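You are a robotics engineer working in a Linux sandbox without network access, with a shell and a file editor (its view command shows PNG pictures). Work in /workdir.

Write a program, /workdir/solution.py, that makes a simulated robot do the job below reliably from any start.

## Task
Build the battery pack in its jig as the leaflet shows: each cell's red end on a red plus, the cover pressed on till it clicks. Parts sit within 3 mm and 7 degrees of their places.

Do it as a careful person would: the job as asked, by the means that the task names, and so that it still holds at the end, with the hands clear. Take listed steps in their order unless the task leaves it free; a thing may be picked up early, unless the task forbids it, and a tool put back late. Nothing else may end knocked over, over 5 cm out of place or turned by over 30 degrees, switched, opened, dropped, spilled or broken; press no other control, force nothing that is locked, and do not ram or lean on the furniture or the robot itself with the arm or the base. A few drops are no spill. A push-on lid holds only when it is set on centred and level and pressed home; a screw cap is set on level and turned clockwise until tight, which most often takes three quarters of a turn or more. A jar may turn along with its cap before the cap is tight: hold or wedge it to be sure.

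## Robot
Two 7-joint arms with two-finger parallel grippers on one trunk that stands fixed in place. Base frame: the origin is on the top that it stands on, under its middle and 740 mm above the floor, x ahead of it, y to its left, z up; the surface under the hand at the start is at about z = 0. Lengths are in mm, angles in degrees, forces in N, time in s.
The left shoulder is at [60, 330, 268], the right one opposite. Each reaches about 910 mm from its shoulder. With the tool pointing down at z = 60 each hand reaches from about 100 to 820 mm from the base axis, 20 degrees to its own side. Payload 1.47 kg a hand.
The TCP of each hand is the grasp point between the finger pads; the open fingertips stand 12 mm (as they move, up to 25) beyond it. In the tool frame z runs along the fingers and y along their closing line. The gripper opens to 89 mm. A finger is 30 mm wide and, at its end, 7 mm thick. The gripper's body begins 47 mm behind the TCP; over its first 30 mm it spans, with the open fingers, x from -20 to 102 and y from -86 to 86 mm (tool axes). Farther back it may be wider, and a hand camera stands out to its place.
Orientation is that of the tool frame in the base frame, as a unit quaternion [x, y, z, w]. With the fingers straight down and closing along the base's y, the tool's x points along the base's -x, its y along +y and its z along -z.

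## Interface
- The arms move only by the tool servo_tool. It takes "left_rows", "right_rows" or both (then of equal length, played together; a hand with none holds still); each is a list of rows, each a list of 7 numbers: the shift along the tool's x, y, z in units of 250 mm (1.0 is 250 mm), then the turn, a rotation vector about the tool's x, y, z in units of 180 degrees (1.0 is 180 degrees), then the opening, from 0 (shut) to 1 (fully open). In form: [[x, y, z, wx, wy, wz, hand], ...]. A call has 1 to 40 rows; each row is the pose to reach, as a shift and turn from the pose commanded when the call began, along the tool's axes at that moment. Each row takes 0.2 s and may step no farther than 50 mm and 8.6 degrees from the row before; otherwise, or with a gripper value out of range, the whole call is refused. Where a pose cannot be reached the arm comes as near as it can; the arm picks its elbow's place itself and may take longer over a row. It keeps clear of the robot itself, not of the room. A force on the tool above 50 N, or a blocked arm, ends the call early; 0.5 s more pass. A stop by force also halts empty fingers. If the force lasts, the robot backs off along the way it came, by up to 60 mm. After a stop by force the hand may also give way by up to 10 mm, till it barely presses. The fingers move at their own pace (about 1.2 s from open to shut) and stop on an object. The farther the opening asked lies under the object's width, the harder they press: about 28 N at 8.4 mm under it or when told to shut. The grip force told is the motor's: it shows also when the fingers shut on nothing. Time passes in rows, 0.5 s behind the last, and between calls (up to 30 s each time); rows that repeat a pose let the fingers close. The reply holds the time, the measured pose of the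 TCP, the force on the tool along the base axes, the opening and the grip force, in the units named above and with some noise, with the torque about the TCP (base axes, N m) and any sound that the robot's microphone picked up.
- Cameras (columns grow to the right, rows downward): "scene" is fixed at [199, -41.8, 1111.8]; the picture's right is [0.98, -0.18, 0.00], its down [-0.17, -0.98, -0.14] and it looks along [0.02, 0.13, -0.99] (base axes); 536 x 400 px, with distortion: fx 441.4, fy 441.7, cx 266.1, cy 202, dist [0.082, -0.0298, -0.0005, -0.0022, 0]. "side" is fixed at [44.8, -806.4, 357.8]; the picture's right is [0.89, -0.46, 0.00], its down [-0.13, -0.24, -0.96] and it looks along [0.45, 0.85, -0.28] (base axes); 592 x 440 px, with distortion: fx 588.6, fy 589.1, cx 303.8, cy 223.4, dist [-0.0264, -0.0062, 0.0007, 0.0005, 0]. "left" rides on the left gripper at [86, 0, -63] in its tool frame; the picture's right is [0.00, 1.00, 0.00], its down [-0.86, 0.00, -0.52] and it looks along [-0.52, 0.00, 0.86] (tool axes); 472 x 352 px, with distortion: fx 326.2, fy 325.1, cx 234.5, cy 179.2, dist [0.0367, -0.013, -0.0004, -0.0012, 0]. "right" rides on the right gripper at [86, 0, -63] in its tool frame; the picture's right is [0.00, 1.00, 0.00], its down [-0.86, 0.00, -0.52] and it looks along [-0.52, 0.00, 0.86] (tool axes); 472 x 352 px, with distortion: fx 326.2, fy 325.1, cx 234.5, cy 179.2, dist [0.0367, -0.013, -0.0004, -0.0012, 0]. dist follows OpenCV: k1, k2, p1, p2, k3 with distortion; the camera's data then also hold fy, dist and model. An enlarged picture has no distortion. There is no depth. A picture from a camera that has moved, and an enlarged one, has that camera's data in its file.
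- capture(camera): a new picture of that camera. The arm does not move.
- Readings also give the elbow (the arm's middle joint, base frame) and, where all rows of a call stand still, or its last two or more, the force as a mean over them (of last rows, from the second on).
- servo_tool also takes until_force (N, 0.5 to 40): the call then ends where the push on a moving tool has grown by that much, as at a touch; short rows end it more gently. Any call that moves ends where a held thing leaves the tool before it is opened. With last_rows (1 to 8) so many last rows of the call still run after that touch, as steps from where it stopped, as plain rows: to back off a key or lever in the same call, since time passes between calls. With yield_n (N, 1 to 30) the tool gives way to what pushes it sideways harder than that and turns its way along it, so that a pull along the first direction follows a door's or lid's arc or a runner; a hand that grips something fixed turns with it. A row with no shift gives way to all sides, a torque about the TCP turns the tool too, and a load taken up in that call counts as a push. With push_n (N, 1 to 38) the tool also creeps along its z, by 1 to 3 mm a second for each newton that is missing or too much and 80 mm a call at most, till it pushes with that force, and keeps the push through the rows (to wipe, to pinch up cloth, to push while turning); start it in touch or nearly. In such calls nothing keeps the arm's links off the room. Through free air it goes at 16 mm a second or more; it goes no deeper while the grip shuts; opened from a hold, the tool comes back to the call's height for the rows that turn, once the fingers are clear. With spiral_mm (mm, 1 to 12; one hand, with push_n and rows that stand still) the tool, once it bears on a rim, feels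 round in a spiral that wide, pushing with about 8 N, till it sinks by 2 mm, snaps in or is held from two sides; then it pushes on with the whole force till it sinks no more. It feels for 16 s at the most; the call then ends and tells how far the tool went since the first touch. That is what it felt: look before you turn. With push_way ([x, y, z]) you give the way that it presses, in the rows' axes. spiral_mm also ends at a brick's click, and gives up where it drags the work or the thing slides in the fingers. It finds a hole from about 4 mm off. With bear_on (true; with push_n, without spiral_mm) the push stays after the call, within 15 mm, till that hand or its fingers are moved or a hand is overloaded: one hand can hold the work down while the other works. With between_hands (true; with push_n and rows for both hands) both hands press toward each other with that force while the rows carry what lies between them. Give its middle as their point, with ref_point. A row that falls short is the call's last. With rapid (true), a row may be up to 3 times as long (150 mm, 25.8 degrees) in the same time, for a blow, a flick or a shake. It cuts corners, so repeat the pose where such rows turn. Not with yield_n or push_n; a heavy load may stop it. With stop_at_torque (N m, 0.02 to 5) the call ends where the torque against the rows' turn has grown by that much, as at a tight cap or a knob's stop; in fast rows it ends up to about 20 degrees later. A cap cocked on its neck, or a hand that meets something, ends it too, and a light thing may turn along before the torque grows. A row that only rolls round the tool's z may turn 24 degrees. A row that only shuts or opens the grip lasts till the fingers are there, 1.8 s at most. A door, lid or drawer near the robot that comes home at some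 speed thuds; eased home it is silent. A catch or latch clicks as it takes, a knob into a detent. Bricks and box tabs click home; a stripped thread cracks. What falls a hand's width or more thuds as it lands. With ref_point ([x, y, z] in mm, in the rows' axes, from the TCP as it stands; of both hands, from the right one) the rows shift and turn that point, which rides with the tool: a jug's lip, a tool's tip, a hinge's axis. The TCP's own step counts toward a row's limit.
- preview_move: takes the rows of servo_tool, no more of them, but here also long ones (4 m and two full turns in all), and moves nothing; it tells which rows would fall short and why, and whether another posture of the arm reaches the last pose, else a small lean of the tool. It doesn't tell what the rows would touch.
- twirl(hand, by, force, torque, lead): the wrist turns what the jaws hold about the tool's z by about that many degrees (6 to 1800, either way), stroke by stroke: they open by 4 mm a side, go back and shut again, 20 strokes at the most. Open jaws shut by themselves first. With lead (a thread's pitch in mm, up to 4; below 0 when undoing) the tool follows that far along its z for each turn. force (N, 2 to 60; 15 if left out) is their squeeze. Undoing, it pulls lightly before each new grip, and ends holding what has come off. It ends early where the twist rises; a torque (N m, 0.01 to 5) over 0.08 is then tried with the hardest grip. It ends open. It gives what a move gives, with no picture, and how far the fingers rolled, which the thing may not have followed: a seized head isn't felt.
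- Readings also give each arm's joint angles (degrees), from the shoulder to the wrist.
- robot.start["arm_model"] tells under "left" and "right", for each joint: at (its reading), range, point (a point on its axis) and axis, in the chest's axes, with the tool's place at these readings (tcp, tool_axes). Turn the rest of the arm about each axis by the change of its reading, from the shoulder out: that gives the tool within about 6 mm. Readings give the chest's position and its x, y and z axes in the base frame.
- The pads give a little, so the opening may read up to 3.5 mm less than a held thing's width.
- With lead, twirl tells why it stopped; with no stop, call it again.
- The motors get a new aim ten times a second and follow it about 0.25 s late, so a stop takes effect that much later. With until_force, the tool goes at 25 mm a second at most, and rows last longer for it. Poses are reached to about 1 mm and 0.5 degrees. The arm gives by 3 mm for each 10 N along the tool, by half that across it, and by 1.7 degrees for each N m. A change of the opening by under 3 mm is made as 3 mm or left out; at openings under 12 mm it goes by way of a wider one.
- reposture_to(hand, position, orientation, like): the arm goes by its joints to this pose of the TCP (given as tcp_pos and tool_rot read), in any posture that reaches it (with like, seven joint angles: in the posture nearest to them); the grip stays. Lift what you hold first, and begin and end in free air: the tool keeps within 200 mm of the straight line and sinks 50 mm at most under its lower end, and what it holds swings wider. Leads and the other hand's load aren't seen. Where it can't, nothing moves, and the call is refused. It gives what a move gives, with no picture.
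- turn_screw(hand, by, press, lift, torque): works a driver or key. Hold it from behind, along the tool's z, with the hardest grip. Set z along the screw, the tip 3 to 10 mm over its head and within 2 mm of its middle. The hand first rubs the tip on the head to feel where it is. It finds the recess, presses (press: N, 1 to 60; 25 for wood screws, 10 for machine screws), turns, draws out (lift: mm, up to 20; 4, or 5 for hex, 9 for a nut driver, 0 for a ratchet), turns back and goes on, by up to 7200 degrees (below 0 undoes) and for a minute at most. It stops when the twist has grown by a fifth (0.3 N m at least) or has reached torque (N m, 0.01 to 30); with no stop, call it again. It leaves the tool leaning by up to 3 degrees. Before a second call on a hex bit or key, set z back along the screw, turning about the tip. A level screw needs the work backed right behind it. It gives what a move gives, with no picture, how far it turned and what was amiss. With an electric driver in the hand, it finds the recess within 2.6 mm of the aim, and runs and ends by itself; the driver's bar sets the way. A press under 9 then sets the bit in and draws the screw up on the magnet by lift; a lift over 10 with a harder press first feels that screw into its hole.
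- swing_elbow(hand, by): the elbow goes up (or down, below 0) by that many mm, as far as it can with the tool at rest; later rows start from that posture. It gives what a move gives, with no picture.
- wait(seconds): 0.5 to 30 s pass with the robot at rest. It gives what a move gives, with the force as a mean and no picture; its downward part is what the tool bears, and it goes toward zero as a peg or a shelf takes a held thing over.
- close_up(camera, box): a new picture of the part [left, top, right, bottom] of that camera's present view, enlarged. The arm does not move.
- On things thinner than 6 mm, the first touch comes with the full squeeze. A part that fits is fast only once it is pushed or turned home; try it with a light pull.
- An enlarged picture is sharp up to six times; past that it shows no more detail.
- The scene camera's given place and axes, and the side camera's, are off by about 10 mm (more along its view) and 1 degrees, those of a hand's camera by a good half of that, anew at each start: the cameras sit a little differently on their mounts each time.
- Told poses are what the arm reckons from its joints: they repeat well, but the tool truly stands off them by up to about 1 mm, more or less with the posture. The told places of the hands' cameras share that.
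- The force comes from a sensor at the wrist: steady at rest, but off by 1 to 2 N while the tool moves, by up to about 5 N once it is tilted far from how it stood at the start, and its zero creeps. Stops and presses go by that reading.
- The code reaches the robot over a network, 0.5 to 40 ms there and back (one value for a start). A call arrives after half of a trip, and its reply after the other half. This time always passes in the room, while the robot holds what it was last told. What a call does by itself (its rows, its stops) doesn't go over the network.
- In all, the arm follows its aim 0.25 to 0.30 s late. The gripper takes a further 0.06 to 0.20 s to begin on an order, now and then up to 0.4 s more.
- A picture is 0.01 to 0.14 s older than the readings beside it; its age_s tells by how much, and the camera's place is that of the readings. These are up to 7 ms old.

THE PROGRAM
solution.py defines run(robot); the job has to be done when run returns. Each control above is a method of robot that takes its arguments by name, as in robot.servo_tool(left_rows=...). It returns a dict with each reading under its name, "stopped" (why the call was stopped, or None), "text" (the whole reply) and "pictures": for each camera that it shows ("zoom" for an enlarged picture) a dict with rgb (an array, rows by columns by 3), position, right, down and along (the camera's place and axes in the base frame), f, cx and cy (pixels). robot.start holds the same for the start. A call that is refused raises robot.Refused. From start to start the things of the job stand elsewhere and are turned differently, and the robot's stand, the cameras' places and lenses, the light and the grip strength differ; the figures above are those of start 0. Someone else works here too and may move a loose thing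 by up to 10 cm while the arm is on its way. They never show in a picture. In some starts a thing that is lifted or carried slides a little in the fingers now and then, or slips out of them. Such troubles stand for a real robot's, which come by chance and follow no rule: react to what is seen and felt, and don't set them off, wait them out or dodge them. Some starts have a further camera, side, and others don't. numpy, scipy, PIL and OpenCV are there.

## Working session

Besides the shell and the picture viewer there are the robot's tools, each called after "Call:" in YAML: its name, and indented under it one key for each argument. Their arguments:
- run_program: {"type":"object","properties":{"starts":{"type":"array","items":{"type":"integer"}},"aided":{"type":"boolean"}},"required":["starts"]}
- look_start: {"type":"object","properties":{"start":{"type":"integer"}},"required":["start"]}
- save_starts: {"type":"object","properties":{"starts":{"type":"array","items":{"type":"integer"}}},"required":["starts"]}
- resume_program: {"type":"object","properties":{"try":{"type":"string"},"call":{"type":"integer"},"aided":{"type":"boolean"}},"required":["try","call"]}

Start 0 reads:
time: 0.0
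left_tcp_pos: [389.4, 508.8, 313.7]
left_tool_rot: [-0.001, 1.0, -0.002, -0.001]
left_force: [0.0, 0.0, 0.0]
left_moment: [0.0, 0.0, 0.0]
left_gripper_width: 88.8
left_gripper_force: 0.1
left_joint angles: [-45.4, -20.9, 14.0, 122.9, 5.2, 77.6, 146.7]
left_elbow: [29.0, 280.0, 560.0]
right_tcp_pos: [550.1, -330.9, 216.2]
right_tool_rot: [0.001, 1.0, 0.001, 0.001]
right_force: [0.0, 0.0, 0.0]
right_moment: [0.0, 0.0, 0.0]
right_gripper_width: 88.8
right_gripper_force: 0.0
right_joint angles: [104.6, -38.0, -89.0, 111.2, -39.8, 73.9, -151.1]
right_elbow: [156.1, -490.9, 499.1]
chest position: [-0.0, 0.0, 267.8]
chest axes: [[1.0, 0.0, 0.0], [0.0, 1.0, 0.0], [0.0, 0.0, 1.0]]
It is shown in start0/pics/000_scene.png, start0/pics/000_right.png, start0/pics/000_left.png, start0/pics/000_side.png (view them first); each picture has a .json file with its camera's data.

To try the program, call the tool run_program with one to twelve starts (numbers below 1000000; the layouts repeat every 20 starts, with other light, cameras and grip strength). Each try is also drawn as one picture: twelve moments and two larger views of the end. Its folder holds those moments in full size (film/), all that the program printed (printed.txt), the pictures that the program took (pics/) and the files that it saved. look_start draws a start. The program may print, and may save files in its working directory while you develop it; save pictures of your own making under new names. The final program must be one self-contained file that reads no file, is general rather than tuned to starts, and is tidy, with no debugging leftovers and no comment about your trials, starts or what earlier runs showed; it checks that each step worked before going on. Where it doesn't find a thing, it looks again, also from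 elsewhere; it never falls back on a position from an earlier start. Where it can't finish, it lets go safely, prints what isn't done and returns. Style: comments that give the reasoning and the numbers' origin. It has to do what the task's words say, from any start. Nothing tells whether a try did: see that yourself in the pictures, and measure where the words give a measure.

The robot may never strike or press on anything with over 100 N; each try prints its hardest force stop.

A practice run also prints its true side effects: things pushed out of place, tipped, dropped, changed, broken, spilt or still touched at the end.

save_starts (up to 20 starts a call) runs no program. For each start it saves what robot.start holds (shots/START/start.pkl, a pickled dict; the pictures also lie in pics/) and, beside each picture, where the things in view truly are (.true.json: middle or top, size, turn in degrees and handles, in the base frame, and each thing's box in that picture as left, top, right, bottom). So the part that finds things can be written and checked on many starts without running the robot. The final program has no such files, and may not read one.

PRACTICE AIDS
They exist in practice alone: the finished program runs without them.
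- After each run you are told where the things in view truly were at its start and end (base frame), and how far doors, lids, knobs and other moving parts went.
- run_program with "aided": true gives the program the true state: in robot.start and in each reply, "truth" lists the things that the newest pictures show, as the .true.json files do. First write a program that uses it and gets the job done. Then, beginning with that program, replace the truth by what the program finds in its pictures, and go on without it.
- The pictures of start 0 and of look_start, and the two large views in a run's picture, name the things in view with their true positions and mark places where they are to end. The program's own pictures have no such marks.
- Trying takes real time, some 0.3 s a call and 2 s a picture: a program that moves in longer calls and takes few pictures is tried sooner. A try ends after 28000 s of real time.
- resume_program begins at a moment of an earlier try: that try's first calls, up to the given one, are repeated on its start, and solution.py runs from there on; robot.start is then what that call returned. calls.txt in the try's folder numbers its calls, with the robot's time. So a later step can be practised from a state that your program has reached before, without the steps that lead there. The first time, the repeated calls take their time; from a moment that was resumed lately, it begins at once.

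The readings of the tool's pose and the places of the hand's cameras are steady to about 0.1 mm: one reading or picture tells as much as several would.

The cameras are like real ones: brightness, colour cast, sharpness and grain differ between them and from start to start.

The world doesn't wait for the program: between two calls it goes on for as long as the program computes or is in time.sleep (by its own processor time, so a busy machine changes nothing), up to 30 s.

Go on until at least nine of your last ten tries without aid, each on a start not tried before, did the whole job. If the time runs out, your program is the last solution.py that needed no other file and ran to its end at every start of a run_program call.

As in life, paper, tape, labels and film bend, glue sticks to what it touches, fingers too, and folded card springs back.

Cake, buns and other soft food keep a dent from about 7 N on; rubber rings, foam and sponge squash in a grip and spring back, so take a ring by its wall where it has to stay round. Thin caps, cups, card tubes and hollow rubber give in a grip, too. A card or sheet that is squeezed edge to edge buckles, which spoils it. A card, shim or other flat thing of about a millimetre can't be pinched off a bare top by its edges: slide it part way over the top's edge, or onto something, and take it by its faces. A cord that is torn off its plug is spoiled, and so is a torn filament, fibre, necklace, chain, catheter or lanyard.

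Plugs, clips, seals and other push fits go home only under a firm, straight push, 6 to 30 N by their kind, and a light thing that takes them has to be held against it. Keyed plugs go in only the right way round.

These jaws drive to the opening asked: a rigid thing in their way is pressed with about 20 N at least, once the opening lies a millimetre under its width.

```bash
cd /workdir; ls -laR . | head -50; cat start0/pics/*.json; nproc; python3 -c "import cv2, scipy, numpy; print(cv2.__version__, scipy.__version__, numpy.__version__)"
```

```text
.:
total 16
drwxr-xr-x  4 agent agent 4096 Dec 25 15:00 .
drwxr-xr-x 22 root  root  4096 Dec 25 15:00 ..
drwxr-xr-x  2 agent agent 4096 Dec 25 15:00 pics
drwxr-xr-x  3 agent agent 4096 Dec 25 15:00 start0

./pics:
total 8
drwxr-xr-x 2 agent agent 4096 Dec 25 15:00 .
drwxr-xr-x 4 agent agent 4096 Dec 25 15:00 ..

./start0:
total 12
drwxr-xr-x 3 agent agent 4096 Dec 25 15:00 .
drwxr-xr-x 4 agent agent 4096 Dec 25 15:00 ..
drwxr-xr-x 2 agent agent 4096 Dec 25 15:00 pics

./start0/pics:
total 1104
drwxr-xr-x 2 agent agent   4096 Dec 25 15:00 .
drwxr-xr-x 3 agent agent   4096 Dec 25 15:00 ..
-rw-r--r-- 1 agent agent    273 Jan  1  1970 000_left.json
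-rw-r--r-- 1 agent agent 173140 Jan  1  1970 000_left.png
-rw-r--r-- 1 agent agent    271 Jan  1  1970 000_right.json
-rw-r--r-- 1 agent agent 182117 Jan  1  1970 000_right.png
-rw-r--r-- 1 agent agent    273 Jan  1  1970 000_scene.json
-rw-r--r-- 1 agent agent 324005 Jan  1  1970 000_scene.png
-rw-r--r-- 1 agent agent    274 Jan  1  1970 000_side.json
-rw-r--r-- 1 agent agent 416621 Jan  1  1970 000_side.png
{"position": [302.9, 508.7, 376.5], "right": [-0.0034, 1.0, -0.0024], "down": [0.8567, 0.0041, 0.5159], "along": [0.5159, -0.0003, -0.8567], "f": 326.2, "cx": 234.5, "cy": 179.2, "fy": 325.1, "dist": [0.0367, -0.013, -0.0004, -0.0012, 0], "model": "radial", "age_s": 0.026}{"position": [464.2, -331.2, 280.2], "right": [0.0007, 1.0, 0.0027], "down": [0.8552, -0.0021, 0.5183], "along": [0.5183, 0.002, -0.8552], "f": 326.2, "cx": 234.5, "cy": 179.2, "fy": 325.1, "dist": [0.0367, -0.013, -0.0004, -0.0012, 0], "model": "radial", "age_s": 0.033}{"position": [199.0, -41.8, 1111.8], "right": [0.9843, -0.1766, 0.0], "down": [-0.175, -0.9752, -0.1352], "along": [0.0239, 0.133, -0.9908], "f": 441.4, "cx": 266.1, "cy": 202.0, "fy": 441.7, "dist": [0.082, -0.0298, -0.0005, -0.0022, 0], "model": "radial", "age_s": 0.046}{"position": [44.8, -806.4, 357.8], "right": [0.8858, -0.4642, 0.0], "down": [-0.1281, -0.2444, -0.9612], "along": [0.4461, 0.8514, -0.2759], "f": 588.6, "cx": 303.8, "cy": 223.4, "fy": 589.1, "dist": [-0.0264, -0.0062, 0.0007, 0.0005, 0], "model": "radial", "age_s": 0.035}2
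4.12.0 1.16.1 2.3.5
```

View /workdir/start0/pics/000_scene.png

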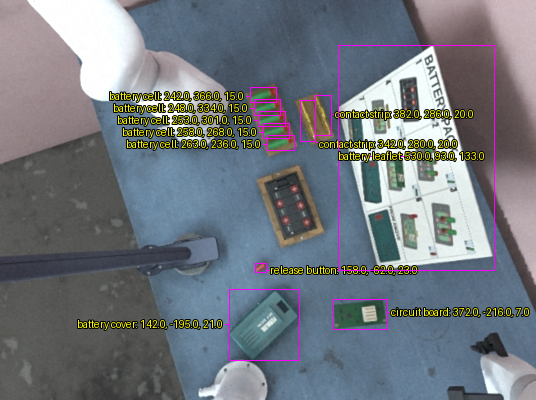

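View /workdir/start0/pics/000_right.png

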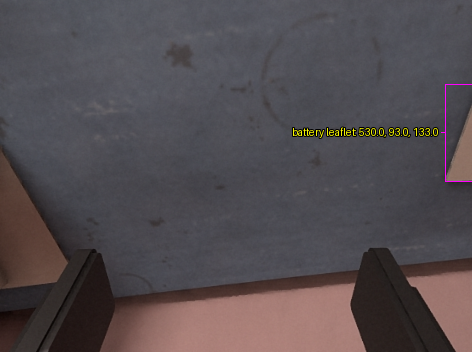

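View /workdir/start0/pics/000_left.png

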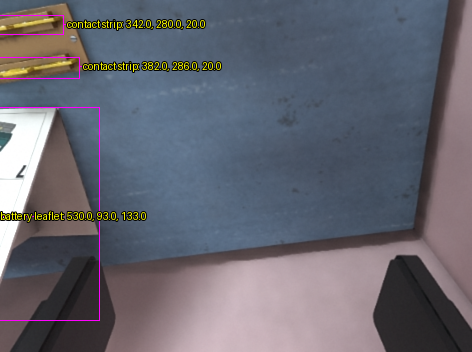

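View /workdir/start0/pics/000_side.png

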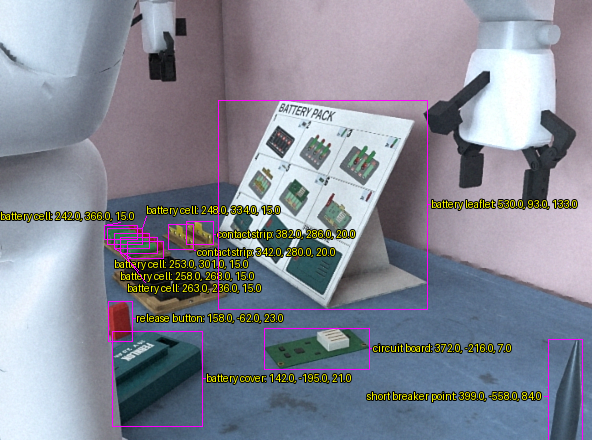

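Call:
save_starts:
  starts: [0,1,2,3,4,5,6,7,8,9,10,11,12,13,14,15,16,17,18,19]

```text
shots/0: start.pkl, pics/000_scene.true.json, pics/000_right.true.json, pics/000_left.true.json, pics/000_side.true.json
shots/1: start.pkl, pics/000_scene.true.json, pics/000_right.true.json, pics/000_left.true.json, pics/000_side.true.json
shots/2: start.pkl, pics/000_scene.true.json, pics/000_right.true.json, pics/000_left.true.json, pics/000_side.true.json
shots/3: start.pkl, pics/000_scene.true.json, pics/000_right.true.json, pics/000_left.true.json, pics/000_side.true.json
shots/4: start.pkl, pics/000_scene.true.json, pics/000_right.true.json, pics/000_left.true.json, pics/000_side.true.json
shots/5: start.pkl, pics/000_scene.true.json, pics/000_right.true.json, pics/000_left.true.json, pics/000_side.true.json
shots/6: start.pkl, pics/000_scene.true.json, pics/000_right.true.json, pics/000_left.true.json, pics/000_side.true.json
shots/7: start.pkl, pics/000_scene.true.json, pics/000_right.true.json, pics/000_left.true.json, pics/000_side.true.json
shots/8: start.pkl, pics/000_scene.true.json, pics/000_right.true.json, pics/000_left.true.json, pics/000_side.true.json
shots/9: start.pkl, pics/000_scene.true.json, pics/000_right.true.json, pics/000_left.true.json, pics/000_side.true.json
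shots/10: start.pkl, pics/000_scene.true.json, pics/000_right.true.json, pics/000_left.true.json, pics/000_side.true.json
shots/11: start.pkl, pics/000_scene.true.json, pics/000_right.true.json, pics/000_left.true.json, pics/000_side.true.json
shots/12: start.pkl, pics/000_scene.true.json, pics/000_right.true.json, pics/000_left.true.json, pics/000_side.true.json
shots/13: start.pkl, pics/000_scene.true.json, pics/000_right.true.json, pics/000_left.true.json, pics/000_side.true.json
shots/14: start.pkl, pics/000_scene.true.json, pics/000_right.true.json, pics/000_left.true.json, pics/000_side.true.json
shots/15: start.pkl, pics/000_scene.true.json, pics/000_right.true.json, pics/000_left.true.json, pics/000_side.true.json
shots/16: start.pkl, pics/000_scene.true.json, pics/000_right.true.json, pics/000_left.true.json, pics/000_side.true.json
shots/17: start.pkl, pics/000_scene.true.json, pics/000_right.true.json, pics/000_left.true.json, pics/000_side.true.json
shots/18: start.pkl, pics/000_scene.true.json, pics/000_right.true.json, pics/000_left.true.json, pics/000_side.true.json
shots/19: start.pkl, pics/000_scene.true.json, pics/000_right.true.json, pics/000_left.true.json, pics/000_side.true.json
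```

```bash
cd /workdir; ls shots/0 shots/0/pics; cat shots/0/pics/000_scene.true.json; echo; cat shots/0/pics/000_side.true.json; python3 -c "
import pickle
d=pickle.load(open('shots/0/start.pkl','rb'))
for k,v in d.items():
    if k=='pictures':
        for c,p in v.items(): print(c,{a:(b if a!='rgb' else b.shape) for a,b in p.items()})
    else: print(k,':',v)
"
```

```text
shots/0:
pics
start.pkl

shots/0/pics:
000_left.json
000_left.png
000_left.true.json
000_right.json
000_right.png
000_right.true.json
000_scene.json
000_scene.png
000_scene.true.json
000_side.json
000_side.png
000_side.true.json
{"time_s": 0.0, "things": [{"name": "battery cell", "centre": [242.0, 366.0, 15.0], "size": [18.0, 18.0, 65.0], "yaw": -81.0, "tilt": 90, "foot_top_z": [6.0, 24.0], "box": [250, 87, 276, 102]}, {"name": "battery cell", "centre": [248.0, 334.0, 15.0], "size": [18.0, 18.0, 65.0], "yaw": -81.0, "tilt": 90, "foot_top_z": [6.0, 24.0], "box": [254, 99, 280, 115]}, {"name": "battery cell", "centre": [253.0, 301.0, 15.0], "size": [18.0, 18.0, 65.0], "yaw": -81.0, "tilt": 90, "foot_top_z": [6.0, 24.0], "box": [258, 111, 285, 126]}, {"name": "battery cell", "centre": [258.0, 268.0, 15.0], "size": [18.0, 18.0, 65.0], "yaw": -81.0, "tilt": 90, "foot_top_z": [6.0, 24.0], "box": [263, 123, 289, 138]}, {"name": "battery cell", "centre": [263.0, 236.0, 15.0], "size": [18.0, 18.0, 65.0], "yaw": -81.0, "tilt": 90, "foot_top_z": [6.0, 24.0], "box": [267, 135, 294, 150]}, {"name": "contact strip", "centre": [342.0, 280.0, 20.0], "size": [106.0, 3.0, 32.0], "yaw": -81.0, "tilt": 0, "foot_top_z": [4.0, 36.0], "box": [300, 100, 315, 141]}, {"name": "contact strip", "centre": [382.0, 286.0, 20.0], "size": [106.0, 3.0, 32.0], "yaw": -81.0, "tilt": 0, "foot_top_z": [4.0, 36.0], "box": [315, 95, 331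, 135]}, {"name": "circuit board", "centre": [372.0, -216.0, 7.0], "size": [123.0, 56.0, 13.0], "yaw": -4.0, "tilt": 0, "foot_top_z": [0.0, 13.0], "box": [333, 299, 387, 329]}, {"name": "release button", "centre": [158.0, -62.0, 23.0], "size": [12.0, 26.0, 46.0], "yaw": 113.0, "tilt": 0, "foot_top_z": [0.0, 46.0], "box": [255, 263, 266, 272]}, {"name": "battery cover", "centre": [142.0, -195.0, 21.0], "size": [152.0, 87.0, 42.0], "yaw": -148.0, "tilt": 0, "foot_top_z": [0.0, 42.0], "box": [229, 289, 299, 360]}, {"name": "short breaker point", "centre": [399.0, -558.0, 84.0], "size": [18.0, 18.0, 160.0], "yaw": -81.0, "tilt": 0, "foot_top_z": [4.0, 164.0]}, {"name": "battery leaflet", "centre": [530.0, 93.0, 133.0], "size": [420.0, 193.0, 265.0], "yaw": -88.0, "tilt": 0, "foot_top_z": [0.0, 265.0], "box": [338, 45, 494, 270]}]}
{"time_s": 0.0, "things": [{"name": "battery cell", "centre": [242.0, 366.0, 15.0], "size": [18.0, 18.0, 65.0], "yaw": -81.0, "tilt": 90, "foot_top_z": [6.0, 24.0], "box": [104, 225, 137, 239]}, {"name": "battery cell", "centre": [248.0, 334.0, 15.0], "size": [18.0, 18.0, 65.0], "yaw": -81.0, "tilt": 90, "foot_top_z": [6.0, 24.0], "box": [107, 228, 142, 244]}, {"name": "battery cell", "centre": [253.0, 301.0, 15.0], "size": [18.0, 18.0, 65.0], "yaw": -81.0, "tilt": 90, "foot_top_z": [6.0, 24.0], "box": [114, 233, 149, 248]}, {"name": "battery cell", "centre": [258.0, 268.0, 15.0], "size": [18.0, 18.0, 65.0], "yaw": -81.0, "tilt": 90, "foot_top_z": [6.0, 24.0], "box": [120, 237, 157, 253]}, {"name": "battery cell", "centre": [263.0, 236.0, 15.0], "size": [18.0, 18.0, 65.0], "yaw": -81.0, "tilt": 90, "foot_top_z": [6.0, 24.0], "box": [127, 241, 163, 258]}, {"name": "contact strip", "centre": [342.0, 280.0, 20.0], "size": [106.0, 3.0, 32.0], "yaw": -81.0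, "tilt": 0, "foot_top_z": [4.0, 36.0], "box": [168, 224, 193, 249]}, {"name": "contact strip", "centre": [382.0, 286.0, 20.0], "size": [106.0, 3.0, 32.0], "yaw": -81.0, "tilt": 0, "foot_top_z": [4.0, 36.0], "box": [186, 221, 213, 244]}, {"name": "circuit board", "centre": [372.0, -216.0, 7.0], "size": [123.0, 56.0, 13.0], "yaw": -4.0, "tilt": 0, "foot_top_z": [0.0, 13.0], "box": [264, 328, 369, 369]}, {"name": "release button", "centre": [158.0, -62.0, 23.0], "size": [12.0, 26.0, 46.0], "yaw": 113.0, "tilt": 0, "foot_top_z": [0.0, 46.0], "box": [108, 301, 132, 341]}, {"name": "battery cover", "centre": [142.0, -195.0, 21.0], "size": [152.0, 87.0, 42.0], "yaw": -148.0, "tilt": 0, "foot_top_z": [0.0, 42.0], "box": [112, 331, 202, 426]}, {"name": "short breaker point", "centre": [399.0, -558.0, 84.0], "size": [18.0, 18.0, 160.0], "yaw": -81.0, "tilt": 0, "foot_top_z": [4.0, 164.0], "box": [548, 339, 582, 453]}, {"name": "battery leaflet", "centre": [530.0, 93.0, 133.0], "size": [420.0, 193.0, 265.0], "yaw": -88.0, "tilt": 0, "foot_top_z": [0.0, 265.0], "box": [218, 100, 427, 309]}]}stopped : None
text : time: 0.0
left_tcp_pos: [389.4, 508.8, 313.7]
left_tool_rot: [-0.001, 1.0, -0.002, -0.001]
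left_force: [0.0, 0.0, 0.0]
left_moment: [0.0, 0.0, 0.0]
left_gripper_width: 88.8
left_gripper_force: 0.1
left_joint angles: [-45.4, -20.9, 14.0, 122.9, 5.2, 77.6, 146.7]
left_elbow: [29.0, 280.0, 560.0]
right_tcp_pos: [550.1, -330.9, 216.2]
right_tool_rot: [0.001, 1.0, 0.001, 0.001]
right_force: [0.0, 0.0, 0.0]
right_moment: [0.0, 0.0, 0.0]
right_gripper_width: 88.8
right_gripper_force: 0.0
right_joint angles: [104.6, -38.0, -89.0, 111.2, -39.8, 73.9, -151.1]
right_elbow: [156.1, -490.9, 499.1]
chest position: [-0.0, 0.0, 267.8]
chest axes: [[1.0, 0.0, 0.0], [0.0, 1.0, 0.0], [0.0, 0.0, 1.0]]
time : 0.0
left_tcp_pos : [389.4, 508.8, 313.7]
left_tool_rot : [-0.001, 1.0, -0.002, -0.001]
left_force : [0.0, 0.0, 0.0]
left_moment : [0.0, 0.0, 0.0]
left_gripper_width : 88.8
left_gripper_force : 0.1
left_joint angles : [-45.4, -20.9, 14.0, 122.9, 5.2, 77.6, 146.7]
left_elbow : [29.0, 280.0, 560.0]
right_tcp_pos : [550.1, -330.9, 216.2]
right_tool_rot : [0.001, 1.0, 0.001, 0.001]
right_force : [0.0, 0.0, 0.0]
right_moment : [0.0, 0.0, 0.0]
right_gripper_width : 88.8
right_gripper_force : 0.0
right_joint angles : [104.6, -38.0, -89.0, 111.2, -39.8, 73.9, -151.1]
right_elbow : [156.1, -490.9, 499.1]
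chest position : [-0.0, 0.0, 267.8]
chest axes : [[1.0, 0.0, 0.0], [0.0, 1.0, 0.0], [0.0, 0.0, 1.0]]
scene {'position': array([ 199. ,  -41.8, 1111.8]), 'right': array([ 0.9843, -0.1766,  0.    ]), 'down': array([-0.175 , -0.9752, -0.1352]), 'along': array([ 0.0239,  0.133 , -0.9908]), 'f': 441.4, 'cx': 266.1, 'cy': 202.0, 'fy': 441.7, 'dist': array([ 0.082 , -0.0298, -0.0005, -0.0022,  0.    ]), 'model': 'radial', 'age_s': 0.046, 'rgb': (400, 536, 3)}
right {'position': array([ 464.2, -331.2,  280.2]), 'right': array([7.0e-04, 1.0e+00, 2.7e-03]), 'down': array([ 0.8552, -0.0021,  0.5183]), 'along': array([ 0.5183,  0.002 , -0.8552]), 'f': 326.2, 'cx': 234.5, 'cy': 179.2, 'fy': 325.1, 'dist': array([ 0.0367, -0.013 , -0.0004, -0.0012,  0.    ]), 'model': 'radial', 'age_s': 0.033, 'rgb': (352, 472, 3)}
left {'position': array([302.9, 508.7, 376.5]), 'right': array([-0.0034,  1.    , -0.0024]), 'down': array([0.8567, 0.0041, 0.5159]), 'along': array([ 5.159e-01, -3.000e-04, -8.567e-01]), 'f': 326.2, 'cx': 234.5, 'cy': 179.2, 'fy': 325.1, 'dist': array([ 0.0367, -0.013 , -0.0004, -0.0012,  0.    ]), 'model': 'radial', 'age_s': 0.026, 'rgb': (352, 472, 3)}
side {'position': array([  44.8, -806.4,  357.8]), 'right': array([ 0.8858, -0.4642,  0.    ]), 'down': array([-0.1281, -0.2444, -0.9612]), 'along': array([ 0.4461,  0.8514, -0.2759]), 'f': 588.6, 'cx': 303.8, 'cy': 223.4, 'fy': 589.1, 'dist': array([-0.0264, -0.0062,  0.0007,  0.0005,  0.    ]), 'model': 'radial', 'age_s': 0.035, 'rgb': (440, 592, 3)}
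arm_model : {'left': {'at': [-45.38, -20.91, 14.04, 122.93, 5.22, 77.62, 146.75], 'range': [[-175.0, 175.0], [-116.0, 118.0], [-175.0, 175.0], [-3.0, 181.0], [-175.0, 175.0], [-95.0, 178.0], [-175.0, 175.0]], 'point': [[60.0, 330.0, 0.0], [60.0, 330.0, 0.0], [-13.4, 255.6, 273.7], [29.0, 280.5, 291.9], [326.1, 467.7, 292.9], [326.1, 467.7, 292.9], [389.5, 509.2, 195.7]], 'axis': [[0.0, 0.0, -1.0], [-0.7118, 0.7024, 0.0], [0.2507, 0.254, -0.9341], [-0.5314, 0.8427, 0.0866], [-0.8155, -0.5365, 0.2172], [-0.5501, 0.8351, -0.0022], [0.0011, 0.0034, 1.0]], 'slides': [False, False, False, False, False, False, False], 'tcp': [389.3, 508.7, 45.9], 'tool_axes': [[-1.0, -0.0021, 0.0011], [-0.0021, 1.0, -0.0034], [-0.0011, -0.0034, -1.0]]}, 'right': {'at': [104.59, -38.03, -88.98, 111.19, -39.81, 73.94, -151.13], 'range': [[-175.0, 175.0], [-116.0, 118.0], [-175.0, 175.0], [-3.0, 181.0], [-175.0, 175.0], [-95.0, 178.0], [-175.0, 175.0]], 'point': [[60.0, -330.0, 0.0], [60.0, -330.0, 0.0], [105.5, -504.7, 230.8], [156.1, -490.8, 231.4], [483.0, -367.9, 194.6], [483.0, -367.9, 194.6], [549.8, -331.1, 97.8]], 'axis': [[0.0, 0.0, 1.0], [-0.9677, -0.2519, 0.0], [0.1552, -0.5963, 0.7877], [-0.2156, 0.7577, 0.616], [0.8428, 0.463, -0.2745], [-0.4813, 0.8765, 0.0005], [0.0017, 0.0015, -1.0]], 'slides': [False, False, False, False, False, False, False], 'tcp': [550.0, -330.9, -52.0], 'tool_axes': [[-1.0, 0.0017, -0.0017], [0.0017, 1.0, 0.0015], [0.0017, 0.0015, -1.0]]}}
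```

```bash
cd /workdir; python3 -c "
import pickle,numpy as np
from PIL import Image
ims=[]
for s in range(20):
    d=pickle.load(open(f'shots/{s}/start.pkl','rb'))
    print(s,list(d['pictures']),d['left_tcp_pos'],d['right_tcp_pos'],d['pictures']['scene']['position'],d['pictures']['scene']['rgb'].shape,d['pictures']['scene']['f'],d['pictures']['left']['rgb'].shape,d['pictures']['left']['f'])
    ims.append(d['pictures']['scene']['rgb'])
for k in range(4):
    W=Image.new('RGB',(536*3,400*2))
    for i,im in enumerate(ims[k*6:k*6+6]):
        W.paste(Image.fromarray(im),(536*(i%3),400*(i//3)))
    W.save(f'pics/m{k}.png')
"
```

```text
0 ['scene', 'right', 'left', 'side'] [389.4, 508.8, 313.7] [550.1, -330.9, 216.2] [ 199.   -41.8 1111.8] (400, 536, 3) 441.4 (352, 472, 3) 326.2
1 ['scene', 'right', 'left', 'side'] [450.2, 401.0, 316.5] [388.5, -49.7, 303.1] [ 327.9  254.  1475.3] (400, 536, 3) 528.6 (352, 472, 3) 326.2
2 ['scene', 'right', 'left', 'side'] [422.7, 326.3, 273.2] [512.7, -25.1, 242.7] [ -37.2  -74.6 1068.1] (400, 536, 3) 528.6 (352, 472, 3) 326.2
3 ['scene', 'right', 'left', 'side'] [400.1, 232.5, 307.0] [382.6, -83.3, 325.2] [  38.4 -121.6  986.5] (400, 536, 3) 520.9 (352, 472, 3) 326.2
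4 ['scene', 'right', 'left', 'side'] [374.1, 272.5, 349.5] [454.7, -84.7, 251.6] [  69.1   21.5 1012.8] (400, 536, 3) 525.5 (352, 472, 3) 326.2
5 ['scene', 'right', 'left', 'side'] [400.6, 486.3, 283.7] [390.5, 31.1, 306.7] [ -40.3   41.7 1053.1] (400, 536, 3) 528.6 (352, 472, 3) 326.2
6 ['scene', 'right', 'left', 'side'] [522.9, 379.4, 281.3] [454.6, -86.4, 255.7] [ -67.3    9.  1076.1] (400, 536, 3) 528.6 (352, 472, 3) 326.2
7 ['scene', 'right', 'left', 'side'] [416.9, 283.4, 266.8] [385.6, -65.9, 295.1] [ 375.2 -135.9 1095.2] (400, 536, 3) 349.3 (352, 472, 3) 326.2
8 ['scene', 'right', 'left', 'side'] [453.5, 360.4, 278.0] [492.4, -24.4, 247.5] [  76.3   40.5 1076.4] (400, 536, 3) 528.6 (352, 472, 3) 326.2
9 ['scene', 'right', 'left', 'side'] [437.0, 306.6, 247.2] [461.6, -30.8, 285.7] [ 93.7  -2.  976.2] (400, 536, 3) 478.3 (352, 472, 3) 326.2
10 ['scene', 'right', 'left', 'side'] [400.2, 349.4, 267.3] [377.0, -105.8, 345.9] [ 420.7  166.3 1068.6] (400, 536, 3) 528.6 (352, 472, 3) 326.2
11 ['scene', 'right', 'left', 'side'] [481.0, 423.7, 253.0] [462.2, -20.9, 331.7] [-8.3200e+01  2.0000e-01  1.0326e+03] (400, 536, 3) 528.6 (352, 472, 3) 326.2
12 ['scene', 'right', 'left', 'side'] [391.2, 316.4, 313.1] [376.7, -106.3, 332.2] [ 365.4  170.8 1050.5] (400, 536, 3) 519.3 (352, 472, 3) 326.2
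13 ['scene', 'right', 'left', 'side'] [490.0, 417.0, 309.1] [390.4, -30.8, 294.5] [ -26.8  -87.1 1099.5] (400, 536, 3) 513.5 (352, 472, 3) 326.2
14 ['scene', 'right', 'left', 'side'] [375.6, 270.0, 310.4] [458.6, -65.3, 261.2] [ 69.1 -43.9 943.6] (400, 536, 3) 506.4 (352, 472, 3) 326.2
15 ['scene', 'right', 'left', 'side'] [406.4, 222.0, 303.5] [374.2, -115.1, 336.9] [  78.9   94.9 1386.8] (400, 536, 3) 528.6 (352, 472, 3) 326.2
16 ['scene', 'right', 'left', 'side'] [427.6, 477.4, 299.1] [462.6, -9.0, 287.2] [ -47.5  -84.3 1052.5] (400, 536, 3) 418.1 (352, 472, 3) 326.2
17 ['scene', 'right', 'left', 'side'] [368.7, 280.0, 328.0] [374.3, -115.6, 350.4] [ -40.3  -26.6 1033.2] (400, 536, 3) 528.6 (352, 472, 3) 326.2
18 ['scene', 'right', 'left', 'side'] [457.0, 275.5, 252.8] [386.0, -64.9, 340.1] [  56.   -66.8 1005.1] (400, 536, 3) 528.6 (352, 472, 3) 326.2
19 ['scene', 'right', 'left', 'side'] [452.3, 490.1, 323.0] [459.1, 60.2, 261.4] [-91.1   9.8 774.4] (400, 536, 3) 248.9 (352, 472, 3) 326.2
```

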